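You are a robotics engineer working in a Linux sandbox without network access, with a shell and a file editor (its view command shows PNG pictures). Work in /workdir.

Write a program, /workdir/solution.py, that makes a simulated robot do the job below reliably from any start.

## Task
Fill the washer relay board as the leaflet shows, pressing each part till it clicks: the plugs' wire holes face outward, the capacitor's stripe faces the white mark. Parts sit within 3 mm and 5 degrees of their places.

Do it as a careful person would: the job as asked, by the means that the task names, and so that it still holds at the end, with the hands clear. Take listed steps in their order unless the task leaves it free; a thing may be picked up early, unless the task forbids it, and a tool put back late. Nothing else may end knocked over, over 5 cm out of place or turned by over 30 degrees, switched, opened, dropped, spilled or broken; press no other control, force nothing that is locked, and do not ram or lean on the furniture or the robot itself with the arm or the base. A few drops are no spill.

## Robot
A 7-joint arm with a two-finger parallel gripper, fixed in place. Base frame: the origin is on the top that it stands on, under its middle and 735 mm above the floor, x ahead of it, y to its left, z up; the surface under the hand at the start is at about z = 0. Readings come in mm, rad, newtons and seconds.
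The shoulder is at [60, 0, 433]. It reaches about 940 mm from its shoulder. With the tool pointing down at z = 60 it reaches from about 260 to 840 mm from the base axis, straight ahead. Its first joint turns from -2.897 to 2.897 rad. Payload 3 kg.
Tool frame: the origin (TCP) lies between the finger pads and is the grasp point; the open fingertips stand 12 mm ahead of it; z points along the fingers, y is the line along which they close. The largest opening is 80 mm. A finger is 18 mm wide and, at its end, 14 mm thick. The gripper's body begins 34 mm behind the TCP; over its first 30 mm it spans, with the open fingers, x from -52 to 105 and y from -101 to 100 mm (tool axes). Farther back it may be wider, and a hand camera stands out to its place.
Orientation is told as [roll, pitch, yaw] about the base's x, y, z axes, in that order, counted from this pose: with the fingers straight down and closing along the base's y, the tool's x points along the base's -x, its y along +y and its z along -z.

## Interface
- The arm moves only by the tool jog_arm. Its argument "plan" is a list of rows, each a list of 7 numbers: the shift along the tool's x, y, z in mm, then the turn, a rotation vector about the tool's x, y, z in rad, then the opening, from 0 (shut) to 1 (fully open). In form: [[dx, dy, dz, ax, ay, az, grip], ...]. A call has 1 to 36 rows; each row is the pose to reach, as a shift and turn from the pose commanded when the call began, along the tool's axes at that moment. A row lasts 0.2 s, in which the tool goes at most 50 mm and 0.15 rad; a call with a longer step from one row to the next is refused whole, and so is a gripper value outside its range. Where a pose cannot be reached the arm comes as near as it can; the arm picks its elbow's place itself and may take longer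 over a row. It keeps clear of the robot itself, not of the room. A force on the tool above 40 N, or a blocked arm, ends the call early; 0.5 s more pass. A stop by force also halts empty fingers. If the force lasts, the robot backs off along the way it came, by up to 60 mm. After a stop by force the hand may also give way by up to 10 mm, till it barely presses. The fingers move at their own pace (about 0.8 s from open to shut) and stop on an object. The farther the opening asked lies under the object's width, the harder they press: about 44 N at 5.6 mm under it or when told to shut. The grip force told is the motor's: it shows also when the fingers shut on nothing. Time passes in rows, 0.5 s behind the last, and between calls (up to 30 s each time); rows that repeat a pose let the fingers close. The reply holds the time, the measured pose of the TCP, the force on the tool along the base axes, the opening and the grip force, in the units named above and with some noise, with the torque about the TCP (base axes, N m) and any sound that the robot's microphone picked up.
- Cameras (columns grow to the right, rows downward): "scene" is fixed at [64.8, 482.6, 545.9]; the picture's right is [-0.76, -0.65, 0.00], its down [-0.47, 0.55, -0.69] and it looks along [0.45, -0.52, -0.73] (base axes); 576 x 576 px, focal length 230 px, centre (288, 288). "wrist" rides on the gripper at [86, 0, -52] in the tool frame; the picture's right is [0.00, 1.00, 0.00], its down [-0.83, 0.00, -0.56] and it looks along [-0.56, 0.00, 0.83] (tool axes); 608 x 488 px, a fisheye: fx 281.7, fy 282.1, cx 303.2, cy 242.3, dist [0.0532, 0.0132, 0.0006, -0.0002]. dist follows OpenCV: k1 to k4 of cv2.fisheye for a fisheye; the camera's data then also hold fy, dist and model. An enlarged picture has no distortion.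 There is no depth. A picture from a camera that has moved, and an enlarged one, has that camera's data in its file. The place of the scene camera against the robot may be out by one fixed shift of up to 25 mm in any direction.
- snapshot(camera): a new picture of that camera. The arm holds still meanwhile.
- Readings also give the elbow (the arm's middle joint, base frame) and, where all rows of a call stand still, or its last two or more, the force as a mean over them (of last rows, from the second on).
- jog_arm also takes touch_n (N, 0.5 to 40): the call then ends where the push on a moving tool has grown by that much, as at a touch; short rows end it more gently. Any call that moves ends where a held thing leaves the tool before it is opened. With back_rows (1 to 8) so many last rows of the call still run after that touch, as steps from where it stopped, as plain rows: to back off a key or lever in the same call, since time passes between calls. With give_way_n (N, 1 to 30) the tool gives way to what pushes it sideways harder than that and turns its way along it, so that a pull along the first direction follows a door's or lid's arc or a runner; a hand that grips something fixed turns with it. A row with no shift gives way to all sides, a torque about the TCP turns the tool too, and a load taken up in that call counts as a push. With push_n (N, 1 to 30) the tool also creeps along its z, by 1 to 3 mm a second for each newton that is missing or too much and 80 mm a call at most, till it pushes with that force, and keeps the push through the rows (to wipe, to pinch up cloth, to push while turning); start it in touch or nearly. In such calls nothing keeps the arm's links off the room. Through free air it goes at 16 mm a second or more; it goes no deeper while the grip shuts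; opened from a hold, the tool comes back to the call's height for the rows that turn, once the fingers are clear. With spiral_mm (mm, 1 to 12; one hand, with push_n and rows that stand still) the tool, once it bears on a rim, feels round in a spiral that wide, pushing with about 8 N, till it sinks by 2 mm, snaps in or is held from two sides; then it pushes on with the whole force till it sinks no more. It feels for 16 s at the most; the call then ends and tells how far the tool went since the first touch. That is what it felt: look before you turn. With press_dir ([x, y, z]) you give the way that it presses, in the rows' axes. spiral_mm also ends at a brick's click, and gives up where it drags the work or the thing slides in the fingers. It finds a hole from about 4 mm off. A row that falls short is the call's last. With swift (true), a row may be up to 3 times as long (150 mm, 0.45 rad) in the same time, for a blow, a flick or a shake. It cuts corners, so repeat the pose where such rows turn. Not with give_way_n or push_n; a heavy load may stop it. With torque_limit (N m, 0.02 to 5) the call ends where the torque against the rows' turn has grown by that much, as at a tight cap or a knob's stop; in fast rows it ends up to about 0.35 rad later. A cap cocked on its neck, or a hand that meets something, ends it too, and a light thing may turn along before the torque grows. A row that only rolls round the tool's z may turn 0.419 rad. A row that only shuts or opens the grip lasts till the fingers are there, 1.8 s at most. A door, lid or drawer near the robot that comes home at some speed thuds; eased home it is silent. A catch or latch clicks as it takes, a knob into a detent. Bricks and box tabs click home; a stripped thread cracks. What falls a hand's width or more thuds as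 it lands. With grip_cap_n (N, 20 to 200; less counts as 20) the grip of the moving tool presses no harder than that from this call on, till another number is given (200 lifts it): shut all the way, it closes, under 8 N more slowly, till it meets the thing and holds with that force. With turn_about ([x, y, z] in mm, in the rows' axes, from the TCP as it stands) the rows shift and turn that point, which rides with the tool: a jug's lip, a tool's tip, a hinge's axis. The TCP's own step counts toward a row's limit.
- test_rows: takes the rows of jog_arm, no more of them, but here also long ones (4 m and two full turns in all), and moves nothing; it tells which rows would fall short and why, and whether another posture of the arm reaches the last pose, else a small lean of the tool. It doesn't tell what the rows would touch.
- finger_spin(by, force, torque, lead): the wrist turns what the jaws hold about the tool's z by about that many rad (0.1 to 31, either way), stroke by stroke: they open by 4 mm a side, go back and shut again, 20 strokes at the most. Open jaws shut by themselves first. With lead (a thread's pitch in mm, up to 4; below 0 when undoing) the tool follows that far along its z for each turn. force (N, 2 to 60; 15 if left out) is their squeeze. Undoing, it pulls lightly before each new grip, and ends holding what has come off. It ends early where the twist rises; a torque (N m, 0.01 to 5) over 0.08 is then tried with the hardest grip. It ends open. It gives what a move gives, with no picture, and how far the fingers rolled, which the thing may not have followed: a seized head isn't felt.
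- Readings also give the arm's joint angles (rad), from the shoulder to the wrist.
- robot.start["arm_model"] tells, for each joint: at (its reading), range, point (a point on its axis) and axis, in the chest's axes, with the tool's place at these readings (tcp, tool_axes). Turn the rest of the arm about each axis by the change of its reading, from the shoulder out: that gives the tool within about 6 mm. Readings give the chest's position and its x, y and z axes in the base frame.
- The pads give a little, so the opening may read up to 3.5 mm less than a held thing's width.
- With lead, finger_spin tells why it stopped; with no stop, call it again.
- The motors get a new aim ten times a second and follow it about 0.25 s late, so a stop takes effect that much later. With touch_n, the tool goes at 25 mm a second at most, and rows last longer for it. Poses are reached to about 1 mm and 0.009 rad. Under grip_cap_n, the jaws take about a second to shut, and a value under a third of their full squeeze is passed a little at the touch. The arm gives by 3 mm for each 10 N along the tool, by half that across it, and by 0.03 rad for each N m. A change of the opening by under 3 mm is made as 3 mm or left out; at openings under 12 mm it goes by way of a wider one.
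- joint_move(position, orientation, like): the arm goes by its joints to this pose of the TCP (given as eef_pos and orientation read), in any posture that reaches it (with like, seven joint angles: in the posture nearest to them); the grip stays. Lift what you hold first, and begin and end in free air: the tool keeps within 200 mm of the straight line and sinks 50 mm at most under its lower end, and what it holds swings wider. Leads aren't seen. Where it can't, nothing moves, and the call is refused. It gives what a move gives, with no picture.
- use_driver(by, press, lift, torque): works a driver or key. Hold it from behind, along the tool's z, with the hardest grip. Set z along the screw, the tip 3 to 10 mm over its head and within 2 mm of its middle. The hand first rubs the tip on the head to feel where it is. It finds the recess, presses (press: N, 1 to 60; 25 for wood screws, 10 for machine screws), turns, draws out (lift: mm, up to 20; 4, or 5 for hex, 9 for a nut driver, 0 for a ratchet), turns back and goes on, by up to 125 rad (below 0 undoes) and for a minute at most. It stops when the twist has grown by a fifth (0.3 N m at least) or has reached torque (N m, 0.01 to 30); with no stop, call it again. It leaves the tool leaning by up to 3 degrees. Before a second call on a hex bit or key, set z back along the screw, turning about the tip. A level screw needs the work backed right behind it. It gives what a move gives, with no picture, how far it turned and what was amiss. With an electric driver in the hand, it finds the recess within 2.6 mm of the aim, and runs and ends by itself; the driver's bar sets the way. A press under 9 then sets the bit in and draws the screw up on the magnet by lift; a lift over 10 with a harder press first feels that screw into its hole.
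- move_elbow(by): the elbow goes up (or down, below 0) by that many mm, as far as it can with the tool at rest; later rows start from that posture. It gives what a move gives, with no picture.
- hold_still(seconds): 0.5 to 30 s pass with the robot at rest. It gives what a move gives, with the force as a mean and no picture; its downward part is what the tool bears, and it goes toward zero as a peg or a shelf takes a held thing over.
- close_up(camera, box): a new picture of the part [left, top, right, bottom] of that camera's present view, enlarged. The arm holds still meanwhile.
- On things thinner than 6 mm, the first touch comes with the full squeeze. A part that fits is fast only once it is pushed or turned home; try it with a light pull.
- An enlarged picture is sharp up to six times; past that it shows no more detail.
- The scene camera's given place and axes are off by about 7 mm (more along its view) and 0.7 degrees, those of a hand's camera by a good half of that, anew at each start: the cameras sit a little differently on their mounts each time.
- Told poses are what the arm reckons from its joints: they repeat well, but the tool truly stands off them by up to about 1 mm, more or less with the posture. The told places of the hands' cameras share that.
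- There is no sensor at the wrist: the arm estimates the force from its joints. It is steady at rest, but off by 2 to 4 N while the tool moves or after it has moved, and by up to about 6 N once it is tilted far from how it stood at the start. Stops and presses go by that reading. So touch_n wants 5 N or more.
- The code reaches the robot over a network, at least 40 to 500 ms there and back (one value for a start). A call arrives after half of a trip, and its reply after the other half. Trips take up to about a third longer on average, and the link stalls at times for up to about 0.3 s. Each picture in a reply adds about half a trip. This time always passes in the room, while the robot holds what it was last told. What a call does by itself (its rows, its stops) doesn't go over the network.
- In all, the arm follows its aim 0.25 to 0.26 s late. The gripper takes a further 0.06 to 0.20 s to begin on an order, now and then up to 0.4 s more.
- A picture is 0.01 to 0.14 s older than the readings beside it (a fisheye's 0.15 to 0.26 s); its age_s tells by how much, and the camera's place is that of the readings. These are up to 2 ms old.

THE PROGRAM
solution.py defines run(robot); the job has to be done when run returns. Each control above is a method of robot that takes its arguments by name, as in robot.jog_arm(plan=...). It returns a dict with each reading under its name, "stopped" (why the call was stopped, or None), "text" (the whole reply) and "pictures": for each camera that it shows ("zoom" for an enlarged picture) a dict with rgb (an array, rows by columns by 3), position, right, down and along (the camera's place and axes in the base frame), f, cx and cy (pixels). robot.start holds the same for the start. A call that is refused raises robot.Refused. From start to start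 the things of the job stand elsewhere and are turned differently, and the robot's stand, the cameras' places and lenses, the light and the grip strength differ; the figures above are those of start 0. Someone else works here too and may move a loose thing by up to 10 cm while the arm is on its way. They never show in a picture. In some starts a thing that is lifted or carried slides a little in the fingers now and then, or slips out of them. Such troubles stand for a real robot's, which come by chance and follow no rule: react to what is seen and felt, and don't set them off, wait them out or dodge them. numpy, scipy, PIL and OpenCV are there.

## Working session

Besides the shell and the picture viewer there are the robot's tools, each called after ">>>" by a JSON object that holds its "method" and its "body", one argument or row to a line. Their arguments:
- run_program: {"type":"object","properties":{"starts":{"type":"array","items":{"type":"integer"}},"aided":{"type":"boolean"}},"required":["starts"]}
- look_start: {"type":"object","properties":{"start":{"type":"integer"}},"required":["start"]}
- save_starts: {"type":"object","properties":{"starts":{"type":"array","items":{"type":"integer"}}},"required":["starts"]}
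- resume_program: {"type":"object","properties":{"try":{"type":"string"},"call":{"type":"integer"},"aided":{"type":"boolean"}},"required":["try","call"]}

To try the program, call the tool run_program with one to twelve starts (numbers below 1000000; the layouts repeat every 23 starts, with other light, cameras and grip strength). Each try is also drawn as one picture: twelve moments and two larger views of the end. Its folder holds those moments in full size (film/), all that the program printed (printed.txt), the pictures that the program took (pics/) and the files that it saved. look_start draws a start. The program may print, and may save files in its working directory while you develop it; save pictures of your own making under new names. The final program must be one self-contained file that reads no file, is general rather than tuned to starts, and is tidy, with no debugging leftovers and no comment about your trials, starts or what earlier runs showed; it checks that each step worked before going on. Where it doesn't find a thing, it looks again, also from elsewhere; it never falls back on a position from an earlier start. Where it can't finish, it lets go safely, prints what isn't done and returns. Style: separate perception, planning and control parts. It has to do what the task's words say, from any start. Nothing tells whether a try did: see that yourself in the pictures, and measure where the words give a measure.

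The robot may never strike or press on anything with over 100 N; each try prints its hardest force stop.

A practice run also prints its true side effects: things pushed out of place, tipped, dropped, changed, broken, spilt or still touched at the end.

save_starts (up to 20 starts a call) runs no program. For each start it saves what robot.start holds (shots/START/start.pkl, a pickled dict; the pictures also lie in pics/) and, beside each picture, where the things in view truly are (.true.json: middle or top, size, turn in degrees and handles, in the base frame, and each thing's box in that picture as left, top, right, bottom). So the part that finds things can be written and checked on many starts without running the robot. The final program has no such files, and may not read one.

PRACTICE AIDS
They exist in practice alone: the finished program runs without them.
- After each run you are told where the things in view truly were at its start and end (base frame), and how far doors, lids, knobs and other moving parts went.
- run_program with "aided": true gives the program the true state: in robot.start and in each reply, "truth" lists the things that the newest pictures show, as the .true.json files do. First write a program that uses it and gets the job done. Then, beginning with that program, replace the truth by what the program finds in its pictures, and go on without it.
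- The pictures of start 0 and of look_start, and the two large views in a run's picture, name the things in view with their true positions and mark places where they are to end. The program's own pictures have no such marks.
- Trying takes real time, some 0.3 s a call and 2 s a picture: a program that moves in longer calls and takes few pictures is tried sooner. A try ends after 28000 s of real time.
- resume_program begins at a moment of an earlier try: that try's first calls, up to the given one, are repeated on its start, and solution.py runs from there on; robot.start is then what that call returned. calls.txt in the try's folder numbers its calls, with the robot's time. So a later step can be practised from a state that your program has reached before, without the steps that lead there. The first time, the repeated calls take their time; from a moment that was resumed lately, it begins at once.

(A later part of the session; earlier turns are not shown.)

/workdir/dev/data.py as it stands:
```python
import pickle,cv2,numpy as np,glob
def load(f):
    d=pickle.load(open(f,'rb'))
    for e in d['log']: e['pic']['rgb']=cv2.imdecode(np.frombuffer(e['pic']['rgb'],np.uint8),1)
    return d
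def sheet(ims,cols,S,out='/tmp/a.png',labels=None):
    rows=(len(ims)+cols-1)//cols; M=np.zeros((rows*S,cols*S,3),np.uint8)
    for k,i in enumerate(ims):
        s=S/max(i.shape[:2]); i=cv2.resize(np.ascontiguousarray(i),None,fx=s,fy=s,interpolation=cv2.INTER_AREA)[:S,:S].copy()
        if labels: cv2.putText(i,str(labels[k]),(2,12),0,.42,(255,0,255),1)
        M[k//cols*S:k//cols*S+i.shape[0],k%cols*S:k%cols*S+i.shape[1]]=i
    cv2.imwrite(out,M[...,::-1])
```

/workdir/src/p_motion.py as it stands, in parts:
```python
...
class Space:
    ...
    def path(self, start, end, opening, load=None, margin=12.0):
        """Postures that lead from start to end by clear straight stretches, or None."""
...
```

>>> {"method": "run_program", "body": {
  "starts": [103,104,105,106,107,108,109,110,111,112,113],
  "aided": true
}}

```text
start 103: the program ran to its end; ended at 155 s after 117 calls; force stops 0; side effects: none; picture: runs/011_start103/film.png
truly, at the start (base frame, mm): small transformer middle [260.0, 173.0, 22.0], turned -90.0 degrees; can capacitor middle [275.0, -249.0, 18.0], turned 28.0 degrees; heat sink middle [198.0, 110.0, 22.0], turned 0.0 degrees; heater relay middle [61.0, -470.0, 7.0], turned -11.0 degrees; cube relay middle [303.0, 104.0, 17.0], turned -149.0 degrees; cube relay middle [260.0, 110.0, 20.0], turned 90.0 degrees; cube relay middle [254.0, -363.0, 17.0], turned -67.0 degrees; round buzzer middle [198.0, 45.0, 17.0], turned 90.0 degrees; fuse carrier middle [297.0, -344.0, 15.0], turned -178.0 degrees; red terminal plug middle [181.0, -466.0, 7.0], turned 26.0 degrees; white terminal plug middle [212.0, 180.0, 16.0], turned 26.0 degrees; blue terminal plug middle [177.0, -287.0, 16.0], turned 136.0 degrees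; relay board leaflet middle [530.0, -390.0, 133.0], turned -85.0 degrees; washer relay board middle [230.0, -115.0, 22.0], turned -90.0 degrees; relay fixture plate middle [230.0, -115.0, 13.0], turned -90.0 degrees
truly, at the end (base frame, mm): can capacitor middle [275.0, -249.0, 18.0], turned 28.0 degrees; heater relay middle [61.0, -470.0, 7.0], turned -11.0 degrees; cube relay middle [254.0, -363.0, 17.0], turned -67.0 degrees; fuse carrier middle [297.0, -344.0, 15.0], turned -178.0 degrees; red terminal plug middle [181.0, -466.0, 7.0], turned 26.0 degrees; blue terminal plug middle [177.0, -287.0, 16.0], turned 136.0 degrees; washer relay board middle [230.0, -115.0, 22.0], turned -90.0 degrees; relay fixture plate middle [230.0, -115.0, 13.0], turned -90.0 degrees; yellow towel middle [259.0, -587.0, 24.0], its own corners [[277.0, -503.0, 3.0], [333.0, -593.0, 5.0], [291.0, -737.0, 13.0], [282.0, -522.0, 40.0]], 24% lying open; relay board leaflet middle [530.0, -390.0, 133.0], turned -85.0 degrees
line 1.3 [449.5, -300.4, 390.3] [0.0, 0.0, 0.0] F [1.4, 0.8, 1.5] w 80.0 0.0  []
NO WAY 0 [199. 135. 125.]
NO WAY 0 [203.  70. 120.]
NO WAY 0 [217. 205. 119.]

start 104: the program ran to its end; ended at 163 s after 112 calls; force stops 0; side effects: none; picture: runs/011_start104/film.png
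truly, at the start (base frame, mm): small transformer middle [234.0, 263.0, 22.0], turned -77.0 degrees; can capacitor middle [163.0, -172.0, 18.0], turned 23.0 degrees; heat sink middle [240.0, 326.0, 15.0], turned -67.0 degrees; heater relay middle [189.0, -308.0, 16.0], turned 56.0 degrees; cube relay middle [333.0, 204.0, 10.0], turned -143.0 degrees; cube relay middle [260.0, 210.0, 20.0], turned 90.0 degrees; cube relay middle [171.0, -234.0, 17.0], turned 140.0 degrees; round buzzer middle [198.0, 145.0, 17.0], turned 90.0 degrees; fuse carrier middle [217.0, -232.0, 15.0], turned 101.0 degrees; red terminal plug middle [197.0, -361.0, 7.0], turned -78.0 degrees; white terminal plug middle [68.0, 343.0, 7.0], turned 141.0 degrees; blue terminal plug middle [308.0, -289.0, 16.0], turned 41.0 degrees; relay board leaflet middle [535.0, -255.0, 133.0], turned -103.0 degrees; washer relay board middle [230.0, -15.0, 22.0], turned -90.0 degrees; relay fixture plate middle [230.0, -15.0, 13.0], turned -90.0 degrees
truly, at the end (base frame, mm): small transformer middle [234.0, 263.0, 22.0], turned -77.0 degrees; can capacitor middle [163.0, -172.0, 18.0], turned 23.0 degrees; heat sink middle [240.0, 326.0, 15.0], turned -67.0 degrees; heater relay middle [189.0, -308.0, 16.0], turned 56.0 degrees; cube relay middle [333.0, 204.0, 10.0], turned -143.0 degrees; cube relay middle [260.0, 210.0, 20.0], turned 90.0 degrees; cube relay middle [171.0, -234.0, 17.0], turned 140.0 degrees; round buzzer middle [198.0, 145.0, 17.0], turned 90.0 degrees; fuse carrier middle [217.0, -232.0, 15.0], turned 101.0 degrees; red terminal plug middle [197.0, -361.0, 7.0], turned -78.0 degrees; blue terminal plug middle [308.0, -289.0, 16.0], turned 41.0 degrees; yellow towel middle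 [259.0, -487.0, 24.0], its own corners [[277.0, -403.0, 3.0], [333.0, -493.0, 5.0], [291.0, -637.0, 13.0], [282.0, -422.0, 40.0]], 24% lying open; relay board leaflet middle [535.0, -255.0, 133.0], turned -103.0 degrees; washer relay board middle [230.0, -15.0, 22.0], turned -90.0 degrees; relay fixture plate middle [230.0, -15.0, 13.0], turned -90.0 degrees
line 1.1 [476.6, 42.4, 389.8] [-0.002, -0.002, 0.0] F [1.9, 0.2, 1.5] w 80.0 0.1  []
NO WAY 0 [209. 168. 120.]

start 105: the program ran to its end; ended at 118 s after 104 calls; force stops 0; side effects: none; picture: runs/011_start105/film.png
truly, at the start (base frame, mm): small transformer middle [226.0, 264.0, 22.0], turned -176.0 degrees; can capacitor middle [261.0, -153.0, 18.0], turned -76.0 degrees; heat sink middle [198.0, 210.0, 22.0], turned 0.0 degrees; heater relay middle [33.0, -400.0, 7.0], turned -151.0 degrees; cube relay middle [260.0, 145.0, 20.0], turned 90.0 degrees; cube relay middle [260.0, 210.0, 20.0], turned 90.0 degrees; cube relay middle [303.0, -316.0, 17.0], turned 65.0 degrees; round buzzer middle [356.0, 195.0, 8.0], turned 162.0 degrees; fuse carrier middle [262.0, -234.0, 15.0], turned -135.0 degrees; red terminal plug middle [221.0, -331.0, 16.0], turned 88.0 degrees; blue terminal plug middle [261.0, -187.0, 16.0], turned -143.0 degrees; yellow towel middle [259.0, -487.0, 24.0], its own corners [[277.0, -403.0, 3.0], [333.0, -493.0, 5.0], [291.0, -637.0, 13.0], [282.0, -422.0, 40.0]], 24% lying open; insulating tape middle [350.0, -740.0, 235.0], turned 0.0 degrees
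truly, at the end (base frame, mm): can capacitor middle [261.0, -153.0, 18.0], turned -76.0 degrees; heater relay middle [33.0, -400.0, 7.0], turned -151.0 degrees; cube relay middle [303.0, -316.0, 17.0], turned 65.0 degrees; fuse carrier middle [262.0, -234.0, 15.0], turned -135.0 degrees; red terminal plug middle [221.0, -331.0, 16.0], turned 88.0 degrees; blue terminal plug middle [261.0, -187.0, 16.0], turned -143.0 degrees; washer relay board middle [230.0, -15.0, 22.0], turned -90.0 degrees; relay fixture plate middle [230.0, -15.0, 13.0], turned -90.0 degrees; relay board leaflet middle [490.0, -310.0, 133.0], turned -104.0 degrees; yellow towel middle [259.0, -487.0, 24.0], its own corners [[277.0, -403.0, 3.0], [333.0, -493.0, 5.0], [291.0, -637.0, 13.0], [282.0, -422.0, 40.0]], 24% lying open
line 1.2 [58.6, -407.9, 390.1] [-0.004, 0.0, 0.0] F [0.0, -1.2, 0.7] w 80.1 0.0  []
OFF [ 0.39 -0.   -0.8   2.86 -2.66 -0.28 -0.43] [-0.042  0.    -0.377  2.862 -2.646 -0.281 -0.454] None
NO WAY 0 [189. 234. 125.]

start 106: the program ran to its end; ended at 176 s after 116 calls; force stops 0; side effects: none; picture: runs/011_start106/film.png
truly, at the start (base frame, mm): small transformer middle [264.0, 146.0, 22.0], turned 71.0 degrees; can capacitor middle [285.0, -244.0, 18.0], turned 109.0 degrees; heat sink middle [198.0, 110.0, 22.0], turned 0.0 degrees; heater relay middle [237.0, -422.0, 16.0], turned -115.0 degrees; cube relay middle [301.0, 97.0, 17.0], turned -157.0 degrees; cube relay middle [213.0, 234.0, 11.0], turned 64.0 degrees; cube relay middle [282.0, -338.0, 17.0], turned 174.0 degrees; round buzzer middle [198.0, 45.0, 17.0], turned 90.0 degrees; fuse carrier middle [246.0, -347.0, 15.0], turned 51.0 degrees; red terminal plug middle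 [222.0, -462.0, 7.0], turned -176.0 degrees; white terminal plug middle [257.0, 239.0, 7.0], turned 112.0 degrees; blue terminal plug middle [151.0, -265.0, 16.0], turned 60.0 degrees; washer relay board middle [230.0, -115.0, 22.0], turned -90.0 degrees; relay fixture plate middle [230.0, -115.0, 13.0], turned -90.0 degrees; relay board leaflet middle [522.0, -466.0, 133.0], turned -81.0 degrees
truly, at the end (base frame, mm): small transformer middle [264.0, 146.0, 22.0], turned 71.0 degrees; can capacitor middle [285.0, -244.0, 18.0], turned 109.0 degrees; heat sink middle [198.0, 110.0, 22.0], turned 0.0 degrees; heater relay middle [237.0, -422.0, 16.0], turned -115.0 degrees; cube relay middle [301.0, 97.0, 17.0], turned -157.0 degrees; cube relay middle [213.0, 234.0, 11.0], turned 64.0 degrees; cube relay middle [282.0, -338.0, 17.0], turned 174.0 degrees; round buzzer middle [198.0, 45.0, 17.0], turned 90.0 degrees; fuse carrier middle [246.0, -347.0, 15.0], turned 51.0 degrees; red terminal plug middle [222.0, -462.0, 7.0], turned -176.0 degrees; white terminal plug middle [257.0, 239.0, 7.0], turned 112.0 degrees; blue terminal plug middle [151.0, -265.0, 16.0], turned 60.0 degrees; washer relay board middle [230.0, -115.0, 22.0], turned -90.0 degrees; relay fixture plate middle [230.0, -115.0, 13.0], turned -90.0 degrees; yellow towel middle [259.0, -587.0, 24.0], its own corners [[277.0, -503.0, 3.0], [333.0, -593.0, 5.0], [291.0, -737.0, 13.0], [282.0, -522.0, 40.0]], 24% lying open; relay board leaflet middle [522.0, -466.0, 133.0], turned -81.0 degrees
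line 1.6 [472.7, -132.5, 390.6] [-0.003, 0.0, 0.004] F [0.9, 0.6, -0.3] w 80.1 0.1  []
NO WAY 0 [199. 135. 125.]
NO WAY 0 [179.  62. 120.]

start 107: the program ran to its end; ended at 154 s after 117 calls; force stops 0; side effects: none; picture: runs/011_start107/film.png
truly, at the start (base frame, mm): small transformer middle [260.0, 73.0, 22.0], turned -90.0 degrees; can capacitor middle [309.0, -439.0, 18.0], turned -102.0 degrees; heat sink middle [181.0, 127.0, 15.0], turned 157.0 degrees; heater relay middle [250.0, -536.0, 16.0], turned 27.0 degrees; cube relay middle [260.0, -55.0, 20.0], turned 90.0 degrees; cube relay middle [222.0, 119.0, 17.0], turned -10.0 degrees; cube relay middle [251.0, -465.0, 17.0], turned 10.0 degrees; round buzzer middle [323.0, 68.0, 8.0], turned 92.0 degrees; fuse carrier middle [169.0, -448.0, 15.0], turned -103.0 degrees; red terminal plug middle [225.0, -497.0, 16.0], turned -38.0 degrees; white terminal plug middle [262.0, 17.0, 16.0], turned 120.0 degrees; blue terminal plug middle [268.0, -353.0, 16.0], turned -30.0 degrees; yellow towel middle [259.0, -687.0, 24.0], its own corners [[277.0, -603.0, 3.0], [333.0, -693.0, 5.0], [291.0, -837.0, 13.0], [282.0, -622.0, 40.0]], 24% lying open
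truly, at the end (base frame, mm): small transformer middle [260.0, 73.0, 22.0], turned -90.0 degrees; can capacitor middle [309.0, -439.0, 18.0], turned -102.0 degrees; heat sink middle [181.0, 127.0, 15.0], turned 157.0 degrees; heater relay middle [250.0, -536.0, 16.0], turned 27.0 degrees; cube relay middle [260.0, -55.0, 20.0], turned 90.0 degrees; cube relay middle [222.0, 119.0, 17.0], turned -10.0 degrees; cube relay middle [251.0, -465.0, 17.0], turned 10.0 degrees; round buzzer middle [323.0, 68.0, 8.0], turned 92.0 degrees; fuse carrier middle [169.0, -448.0, 15.0], turned -103.0 degrees; red terminal plug middle [225.0, -497.0, 16.0], turned -38.0 degrees; white terminal plug middle [262.0, 17.0, 16.0], turned 120.0 degrees; blue terminal plug middle [268.0, -353.0, 16.0], turned -30.0 degrees; washer relay board middle [230.0, -215.0, 22.0], turned -90.0 degrees; relay fixture plate middle [230.0, -215.0, 13.0], turned -90.0 degrees; relay board leaflet middle [542.0, -500.0, 133.0], turned -79.0 degrees; yellow towel middle [259.0, -687.0, 24.0], its own corners [[277.0, -603.0, 3.0], [333.0, -693.0, 5.0], [291.0, -837.0, 13.0], [282.0, -622.0, 40.0]], 24% lying open
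line 1.0 [-19.7, -520.9, 390.9] [-0.002, 0.0, -0.001] F [-0.1, -0.3, -0.6] w 80.1 0.0  []
NO WAY 0 [326.  35. 425.]
NO WAY 0 [182. 152. 118.]

start 108: the program ran to its end; ended at 166 s after 117 calls; force stops 0; side effects: none; picture: runs/011_start108/film.png
truly, at the start (base frame, mm): small transformer middle [260.0, 73.0, 22.0], turned -90.0 degrees; can capacitor middle [308.0, -543.0, 18.0], turned 31.0 degrees; heat sink middle [198.0, 10.0, 22.0], turned 0.0 degrees; heater relay middle [211.0, -543.0, 16.0], turned -62.0 degrees; cube relay middle [260.0, -55.0, 20.0], turned 90.0 degrees; cube relay middle [204.0, 112.0, 17.0], turned 90.0 degrees; cube relay middle [273.0, -428.0, 17.0], turned 95.0 degrees; round buzzer middle [198.0, -55.0, 17.0], turned 90.0 degrees; fuse carrier middle [267.0, -487.0, 15.0], turned -6.0 degrees; red terminal plug middle [266.0, -521.0, 16.0], turned -22.0 degrees; white terminal plug middle [198.0, 70.0, 19.0], turned -90.0 degrees; blue terminal plug middle [324.0, -494.0, 11.0], turned -167.0 degrees; yellow towel middle [259.0, -687.0, 24.0], its own corners [[277.0, -603.0, 3.0], [333.0, -693.0, 5.0], [291.0, -837.0, 13.0], [282.0, -622.0, 40.0]], 24% lying open
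truly, at the end (base frame, mm): small transformer middle [260.0, 73.0, 22.0], turned -90.0 degrees; can capacitor middle [308.0, -543.0, 18.0], turned 31.0 degrees; heat sink middle [198.0, 10.0, 22.0], turned 0.0 degrees; heater relay middle [211.0, -543.0, 16.0], turned -62.0 degrees; cube relay middle [260.0, -55.0, 20.0], turned 90.0 degrees; cube relay middle [204.0, 112.0, 17.0], turned 90.0 degrees; cube relay middle [273.0, -428.0, 17.0], turned 95.0 degrees; round buzzer middle [198.0, -55.0, 17.0], turned 90.0 degrees; fuse carrier middle [267.0, -487.0, 15.0], turned -6.0 degrees; red terminal plug middle [266.0, -521.0, 16.0], turned -22.0 degrees; white terminal plug middle [198.0, 70.0, 19.0], turned -90.0 degrees; blue terminal plug middle [324.0, -494.0, 11.0], turned -167.0 degrees; relay board leaflet middle [470.0, -514.0, 133.0], turned -86.0 degrees; yellow towel middle [259.0, -687.0, 24.0], its own corners [[277.0, -603.0, 3.0], [333.0, -693.0, 5.0], [291.0, -837.0, 13.0], [282.0, -622.0, 40.0]], 24% lying open; washer relay board middle [230.0, -215.0, 22.0], turned -90.0 degrees; relay fixture plate middle [230.0, -215.0, 13.0], turned -90.0 degrees
line 1.1 [13.3, -556.8, 390.4] [0.0, 0.0, 0.0] F [-0.3, -1.4, 0.9] w 80.0 0.0  []
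NO WAY 0 [326.  35. 425.]
NO WAY 0 [186.  32. 125.]
NO WAY 0 [206. 137. 120.]
NO WAY 0 [192. -30. 120.]
NO WAY 0 [206.  94. 122.]

start 109: the program ran to its end; ended at 175 s after 116 calls; force stops 0; side effects: none; picture: runs/011_start109/film.png
truly, at the start (base frame, mm): small transformer middle [244.0, 154.0, 22.0], turned 49.0 degrees; can capacitor middle [166.0, -307.0, 18.0], turned -74.0 degrees; heat sink middle [194.0, 210.0, 17.0], turned -109.0 degrees; heater relay middle [176.0, -437.0, 16.0], turned 16.0 degrees; cube relay middle [260.0, 45.0, 20.0], turned 90.0 degrees; cube relay middle [260.0, 110.0, 20.0], turned 90.0 degrees; cube relay middle [244.0, -352.0, 17.0], turned 74.0 degrees; round buzzer middle [330.0, 134.0, 8.0], turned -99.0 degrees; fuse carrier middle [197.0, -355.0, 15.0], turned -145.0 degrees; red terminal plug middle [214.0, -435.0, 16.0], turned 74.0 degrees; white terminal plug middle [198.0, 170.0, 19.0], turned -90.0 degrees; blue terminal plug middle [260.0, -247.0, 16.0], turned 68.0 degrees; relay board leaflet middle [500.0, -414.0, 133.0], turned -94.0 degrees; yellow towel middle [259.0, -587.0, 24.0], its own corners [[277.0, -503.0, 3.0], [333.0, -593.0, 5.0], [291.0, -737.0, 13.0], [282.0, -522.0, 40.0]], 24% lying open; washer relay board middle [230.0, -115.0, 22.0], turned -90.0 degrees; relay fixture plate middle [230.0, -115.0, 13.0], turned -90.0 degrees
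truly, at the end (base frame, mm): small transformer middle [244.0, 154.0, 22.0], turned 49.0 degrees; can capacitor middle [166.0, -307.0, 18.0], turned -74.0 degrees; heat sink middle [194.0, 210.0, 17.0], turned -109.0 degrees; heater relay middle [176.0, -437.0, 16.0], turned 16.0 degrees; cube relay middle [260.0, 45.0, 20.0], turned 90.0 degrees; cube relay middle [260.0, 110.0, 20.0], turned 90.0 degrees; cube relay middle [244.0, -352.0, 17.0], turned 74.0 degrees; round buzzer middle [330.0, 134.0, 8.0], turned -99.0 degrees; fuse carrier middle [197.0, -355.0, 15.0], turned -145.0 degrees; red terminal plug middle [214.0, -435.0, 16.0], turned 74.0 degrees; white terminal plug middle [198.0, 170.0, 19.0], turned -90.0 degrees; blue terminal plug middle [260.0, -247.0, 16.0], turned 68.0 degrees; washer relay board middle [230.0, -115.0, 22.0], turned -90.0 degrees; relay fixture plate middle [230.0, -115.0, 13.0], turned -90.0 degrees; relay board leaflet middle [500.0, -414.0, 133.0], turned -94.0 degrees; yellow towel middle [259.0, -587.0, 24.0], its own corners [[277.0, -503.0, 3.0], [333.0, -593.0, 5.0], [291.0, -737.0, 13.0], [282.0, -522.0, 40.0]], 24% lying open
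line 1.3 [312.0, -370.5, 390.1] [0.0, 0.0, 0.0] F [-2.4, 0.7, 0.0] w 79.9 0.2  []
NO WAY 0 [186. 192. 122.]

start 110: the program ran to its end; ended at 130 s after 112 calls; force stops 0; side effects: none; picture: runs/011_start110/film.png
truly, at the start (base frame, mm): small transformer middle [239.0, 712.0, 22.0], turned -169.0 degrees; can capacitor middle [283.0, 242.0, 18.0], turned -69.0 degrees; heat sink middle [198.0, 610.0, 22.0], turned 0.0 degrees; heater relay middle [260.0, 95.0, 20.0], turned 0.0 degrees; cube relay middle [260.0, 545.0, 20.0], turned 90.0 degrees; cube relay middle [260.0, 610.0, 20.0], turned 90.0 degrees; cube relay middle [294.0, 179.0, 17.0], turned -1.0 degrees; round buzzer middle [336.0, 715.0, 8.0], turned -89.0 degrees; fuse carrier middle [171.0, 114.0, 15.0], turned 90.0 degrees; red terminal plug middle [223.0, 52.0, 16.0], turned -57.0 degrees; white terminal plug middle [244.0, 669.0, 16.0], turned 22.0 degrees; blue terminal plug middle [158.0, 248.0, 16.0], turned -142.0 degrees; relay board leaflet middle [505.0, 49.0, 133.0], turned -107.0 degrees; washer relay board middle [230.0, 385.0, 22.0], turned -90.0 degrees; relay fixture plate middle [230.0, 385.0, 13.0], turned -90.0 degrees
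truly, at the end (base frame, mm): small transformer middle [239.0, 712.0, 22.0], turned -169.0 degrees; can capacitor middle [283.0, 242.0, 18.0], turned -69.0 degrees; heat sink middle [198.0, 610.0, 22.0], turned 0.0 degrees; heater relay middle [260.0, 95.0, 20.0], turned 0.0 degrees; cube relay middle [260.0, 545.0, 20.0], turned 90.0 degrees; cube relay middle [260.0, 610.0, 20.0], turned 90.0 degrees; cube relay middle [294.0, 179.0, 17.0], turned -1.0 degrees; round buzzer middle [336.0, 715.0, 8.0], turned -89.0 degrees; white terminal plug middle [244.0, 669.0, 16.0], turned 22.0 degrees; blue terminal plug middle [158.0, 248.0, 16.0], turned -142.0 degrees; washer relay board middle [230.0, 385.0, 22.0], turned -90.0 degrees; relay fixture plate middle [230.0, 385.0, 13.0], turned -90.0 degrees; yellow towel middle [259.0, -87.0, 24.0], its own corners [[277.0, -3.0, 3.0], [333.0, -93.0, 5.0], [291.0, -237.0, 13.0], [282.0, -22.0, 40.0]], 24% lying open; relay board leaflet middle [505.0, 49.0, 133.0], turned -107.0 degrees
line 1.2 [402.9, 289.8, 390.0] [0.0, -0.002, 0.0] F [-1.5, -1.0, -0.6] w 80.0 0.0  []
NO WAY 0 [168. 139. 118.]
NO WAY 0 [231.  76. 119.]

start 111: the program ran to its end; ended at 154 s after 117 calls; force stops 0; side effects: none; picture: runs/011_start111/film.png
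truly, at the start (base frame, mm): small transformer middle [238.0, 229.0, 19.0], turned -52.0 degrees; can capacitor middle [325.0, -445.0, 9.0], turned 7.0 degrees; heat sink middle [259.0, 174.0, 17.0], turned 65.0 degrees; heater relay middle [197.0, -471.0, 11.0], turned 10.0 degrees; cube relay middle [334.0, 130.0, 11.0], turned -111.0 degrees; cube relay middle [260.0, 110.0, 20.0], turned 90.0 degrees; cube relay middle [294.0, -399.0, 17.0], turned -44.0 degrees; round buzzer middle [293.0, 91.0, 17.0], turned -64.0 degrees; fuse carrier middle [192.0, -358.0, 15.0], turned 113.0 degrees; red terminal plug middle [154.0, -470.0, 7.0], turned 138.0 degrees; white terminal plug middle [193.0, 247.0, 9.0], turned 118.0 degrees; blue terminal plug middle [237.0, -298.0, 16.0], turned 117.0 degrees; relay board leaflet middle [561.0, -400.0, 133.0], turned -84.0 degrees; washer relay board middle [230.0, -115.0, 22.0], turned -90.0 degrees; relay fixture plate middle [230.0, -115.0, 13.0], turned -90.0 degrees
truly, at the end (base frame, mm): small transformer middle [238.0, 229.0, 19.0], turned -52.0 degrees; can capacitor middle [325.0, -445.0, 9.0], turned 7.0 degrees; heat sink middle [259.0, 174.0, 17.0], turned 65.0 degrees; heater relay middle [197.0, -471.0, 11.0], turned 10.0 degrees; cube relay middle [334.0, 130.0, 11.0], turned -111.0 degrees; cube relay middle [260.0, 110.0, 20.0], turned 90.0 degrees; cube relay middle [294.0, -399.0, 17.0], turned -44.0 degrees; round buzzer middle [293.0, 91.0, 17.0], turned -64.0 degrees; fuse carrier middle [192.0, -358.0, 15.0], turned 113.0 degrees; red terminal plug middle [154.0, -470.0, 7.0], turned 138.0 degrees; white terminal plug middle [193.0, 247.0, 9.0], turned 118.0 degrees; blue terminal plug middle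 [237.0, -298.0, 16.0], turned 117.0 degrees; washer relay board middle [230.0, -115.0, 22.0], turned -90.0 degrees; relay fixture plate middle [230.0, -115.0, 13.0], turned -90.0 degrees; yellow towel middle [259.0, -587.0, 24.0], its own corners [[277.0, -503.0, 3.0], [333.0, -593.0, 5.0], [291.0, -737.0, 13.0], [282.0, -522.0, 40.0]], 24% lying open; relay board leaflet middle [561.0, -400.0, 133.0], turned -84.0 degrees
line 1.2 [491.7, -212.3, 389.8] [-0.002, -0.002, 0.0] F [0.4, -0.9, -2.2] w 80.0 0.0  []
NO WAY 0 [193. 272. 112.]

start 112: the program ran to its end; ended at 198 s after 119 calls; force stops 0; side effects: none; picture: runs/011_start112/film.png
truly, at the start (base frame, mm): small transformer middle [195.0, 431.0, 19.0], turned -98.0 degrees; can capacitor middle [273.0, -81.0, 18.0], turned -176.0 degrees; heat sink middle [250.0, 382.0, 17.0], turned -63.0 degrees; heater relay middle [169.0, -238.0, 16.0], turned 73.0 degrees; cube relay middle [308.0, 360.0, 17.0], turned -93.0 degrees; cube relay middle [260.0, 310.0, 20.0], turned 90.0 degrees; cube relay middle [292.0, -227.0, 17.0], turned 151.0 degrees; round buzzer middle [198.0, 245.0, 17.0], turned 90.0 degrees; fuse carrier middle [205.0, -125.0, 15.0], turned -100.0 degrees; red terminal plug middle [261.0, -281.0, 7.0], turned -62.0 degrees; blue terminal plug middle [167.0, -77.0, 16.0], turned -178.0 degrees; relay board leaflet middle [524.0, -183.0, 133.0], turned -98.0 degrees; washer relay board middle [230.0, 85.0, 22.0], turned -90.0 degrees; relay fixture plate middle [230.0, 85.0, 13.0], turned -90.0 degrees
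truly, at the end (base frame, mm): can capacitor middle [273.0, -81.0, 18.0], turned -176.0 degrees; heater relay middle [169.0, -238.0, 16.0], turned 73.0 degrees; cube relay middle [292.0, -227.0, 17.0], turned 151.0 degrees; fuse carrier middle [205.0, -125.0, 15.0], turned -100.0 degrees; red terminal plug middle [261.0, -281.0, 7.0], turned -62.0 degrees; blue terminal plug middle [167.0, -77.0, 16.0], turned -178.0 degrees; washer relay board middle [230.0, 85.0, 22.0], turned -90.0 degrees; relay fixture plate middle [230.0, 85.0, 13.0], turned -90.0 degrees; yellow towel middle [259.0, -387.0, 24.0], its own corners [[277.0, -303.0, 3.0], [333.0, -393.0, 5.0], [291.0, -537.0, 13.0], [282.0, -322.0, 39.0]], 24% lying open; relay board leaflet middle [524.0, -183.0, 133.0], turned -98.0 degrees
line 1.2 [492.3, -31.6, 390.6] [0.0, -0.002, 0.0] F [-1.6, -1.4, 0.1] w 79.9 0.0  []
OFF [ 0.05  0.03  0.17  2.8  -2.52 -0.26 -0.76] [-0.332  0.044  0.569  2.787 -2.587 -0.25  -0.674] None
NO WAY 0 [162. -52. 119.]

start 113: the program ran to its end; ended at 188 s after 132 calls; force stops 0; side effects: none; picture: runs/011_start113/film.png
truly, at the start (base frame, mm): small transformer middle [-9.0, 377.0, 22.0], turned -45.0 degrees; can capacitor middle [331.0, 81.0, 18.0], turned 159.0 degrees; heat sink middle [-76.0, 370.0, 17.0], turned -49.0 degrees; heater relay middle [409.0, -80.0, 16.0], turned 19.0 degrees; cube relay middle [21.0, 402.0, 17.0], turned 137.0 degrees; cube relay middle [35.0, 332.0, 20.0], turned 135.0 degrees; cube relay middle [418.0, -25.0, 17.0], turned 171.0 degrees; round buzzer middle [76.0, 354.0, 17.0], turned -16.0 degrees; fuse carrier middle [363.0, 49.0, 15.0], turned -36.0 degrees; red terminal plug middle [403.0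, -177.0, 7.0], turned -60.0 degrees; white terminal plug middle [-157.0, 319.0, 7.0], turned -22.0 degrees; blue terminal plug middle [253.0, 45.0, 16.0], turned 124.0 degrees; yellow towel middle [527.0, -161.0, 24.0], its own corners [[481.0, -89.0, 3.0], [584.0, -113.0, 5.0], [656.0, -245.0, 13.0], [498.0, -99.0, 40.0]], 24% lying open; insulating tape middle [771.0, -276.0, 235.0], turned 45.0 degrees; insulating tape middle [827.0, -332.0, 235.0], turned 45.0 degrees; relay board leaflet middle [588.0, 81.0, 133.0], turned -38.0 degrees
truly, at the end (base frame, mm): small transformer middle [-9.0, 377.0, 22.0], turned -45.0 degrees; can capacitor middle [331.0, 81.0, 18.0], turned 159.0 degrees; heat sink middle [-76.0, 370.0, 17.0], turned -49.0 degrees; heater relay middle [409.0, -80.0, 16.0], turned 19.0 degrees; cube relay middle [21.0, 402.0, 17.0], turned 137.0 degrees; cube relay middle [35.0, 332.0, 20.0], turned 135.0 degrees; cube relay middle [418.0, -25.0, 17.0], turned 171.0 degrees; round buzzer middle [76.0, 354.0, 17.0], turned -16.0 degrees; fuse carrier middle [363.0, 49.0, 15.0], turned -36.0 degrees; red terminal plug middle [403.0, -177.0, 7.0], turned -60.0 degrees; white terminal plug middle [-157.0, 319.0, 7.0], turned -22.0 degrees; blue terminal plug middle [253.0, 45.0, 16.0], turned 124.0 degrees; washer relay board middle [173.0, 152.0, 22.0], turned -45.0 degrees; relay fixture plate middle [173.0, 152.0, 13.0], turned -45.0 degrees; relay board leaflet middle [588.0, 81.0, 133.0], turned -38.0 degrees; yellow towel middle [527.0, -161.0, 24.0], its own corners [[481.0, -89.0, 3.0], [584.0, -113.0, 5.0], [656.0, -245.0, 13.0], [498.0, -99.0, 40.0]], 24% lying open
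line 1.4 [500.0, -244.1, 390.5] [0.002, 0.0, -0.002] F [0.0, 0.6, 1.9] w 80.0 0.1  []
NO WAY 0 [200. 179. 192.]
```

```bash
cd /workdir && mkdir -p data && for f in runs/010_start*/data.pkl runs/011_start*/data.pkl runs/009_start114/data.pkl; do s=$(echo $f | sed 's/.*start\([0-9]*\).*/\1/'); cp $f data/$((s%23)).pkl; done; ls -la data | head -30; cat > /tmp/v.py <<'E'
import sys; sys.path.insert(0,'dev')
from data import *
d=load('data/19.pkl')
print([e['tag'] for e in d['log']])
print(d['things'][0], d['things'][-1])
L=[e for e in d['log'] if not e['tag'].startswith(('far','near'))]
sheet([e['pic']['rgb'] for e in L],4,480,labels=[e['tag'] for e in L])
L=[e for e in d['log'] if e['tag'].startswith(('far','near'))]
sheet([e['pic']['rgb'] for e in L],8,240,out='/tmp/b.png',labels=[e['tag'] for e in L])
E
python3 /tmp/v.py
```

```text
total 464632
drwxr-xr-x 2 agent agent     4096 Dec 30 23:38 .
drwxr-xr-x 9 agent agent     4096 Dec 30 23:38 ..
-rw-r--r-- 1 agent agent 24833136 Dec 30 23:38 0.pkl
-rw-r--r-- 1 agent agent 16761109 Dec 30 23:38 1.pkl
-rw-r--r-- 1 agent agent 20847224 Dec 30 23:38 10.pkl
-rw-r--r-- 1 agent agent 17545159 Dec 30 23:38 11.pkl
-rw-r--r-- 1 agent agent 16973851 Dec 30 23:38 12.pkl
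-rw-r--r-- 1 agent agent 24554511 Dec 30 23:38 13.pkl
-rw-r--r-- 1 agent agent 20468009 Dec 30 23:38 14.pkl
-rw-r--r-- 1 agent agent 19132281 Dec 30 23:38 15.pkl
-rw-r--r-- 1 agent agent 17060519 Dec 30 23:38 16.pkl
-rw-r--r-- 1 agent agent 24403205 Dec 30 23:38 17.pkl
-rw-r--r-- 1 agent agent 21020911 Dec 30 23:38 18.pkl
-rw-r--r-- 1 agent agent 23555890 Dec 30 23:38 19.pkl
-rw-r--r-- 1 agent agent 17121323 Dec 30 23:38 2.pkl
-rw-r--r-- 1 agent agent 22715130 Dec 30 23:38 20.pkl
-rw-r--r-- 1 agent agent 18878074 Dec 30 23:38 21.pkl
-rw-r--r-- 1 agent agent 18739335 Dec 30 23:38 22.pkl
-rw-r--r-- 1 agent agent 24552042 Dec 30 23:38 3.pkl
-rw-r--r-- 1 agent agent 22565477 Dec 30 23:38 4.pkl
-rw-r--r-- 1 agent agent 19099736 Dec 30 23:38 5.pkl
-rw-r--r-- 1 agent agent 19141347 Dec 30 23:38 6.pkl
-rw-r--r-- 1 agent agent 23810313 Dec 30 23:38 7.pkl
-rw-r--r-- 1 agent agent 25086977 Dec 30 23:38 8.pkl
-rw-r--r-- 1 agent agent 16851546 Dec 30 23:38 9.pkl
['scene0', 'wrist0', 'over', 'over_board', 'map', 'map', 'station', 'wide', 'far:small transformer', 'far:heat sink', 'far:cube relay', 'far:cube relay', 'far:round buzzer', 'far:white terminal plug', 'station', 'wide', 'far:can capacitor', 'far:heater relay', 'far:cube relay', 'far:fuse carrier', 'far:red terminal plug', 'far:blue terminal plug', 'board', 'board', 'board', 'board', 'near:small transformer', 'near:small transformer', 'near:can capacitor', 'near:can capacitor', 'near:heat sink', 'near:heat sink', 'near:heater relay', 'near:heater relay', 'near:cube relay', 'near:cube relay', 'near:cube relay', 'near:cube relay', 'near:cube relay', 'near:cube relay', 'near:round buzzer', 'near:round buzzer', 'near:fuse carrier', 'near:fuse carrier', 'near:red terminal plug', 'near:red terminal plug', 'near:white terminal plug',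 'near:blue terminal plug', 'near:blue terminal plug']
{'name': 'blue t-shirt', 'centre': [276.0, 366.0, 46.0], 'corners': [[181.0, 447.0, 5.0], [159.0, 321.0, 9.0], [362.0, 279.0, 68.0], [378.0, 462.0, 15.0]], 'top_z': 140.0, 'own_corners': [[319.0, 465.0, 2.0], [300.0, 433.0, 2.0], [236.0, 463.0, 31.0], [250.0, 463.0, 4.0]], 'lies_open': 0.12, 'neck': [254.0, 308.0, 78.0]} {'name': 'relay board leaflet', 'centre': [561.0, -400.0, 133.0], 'size': [420.0, 193.0, 265.0], 'yaw': -84.0, 'tilt': 0, 'foot_top_z': [0.0, 265.0]}
```

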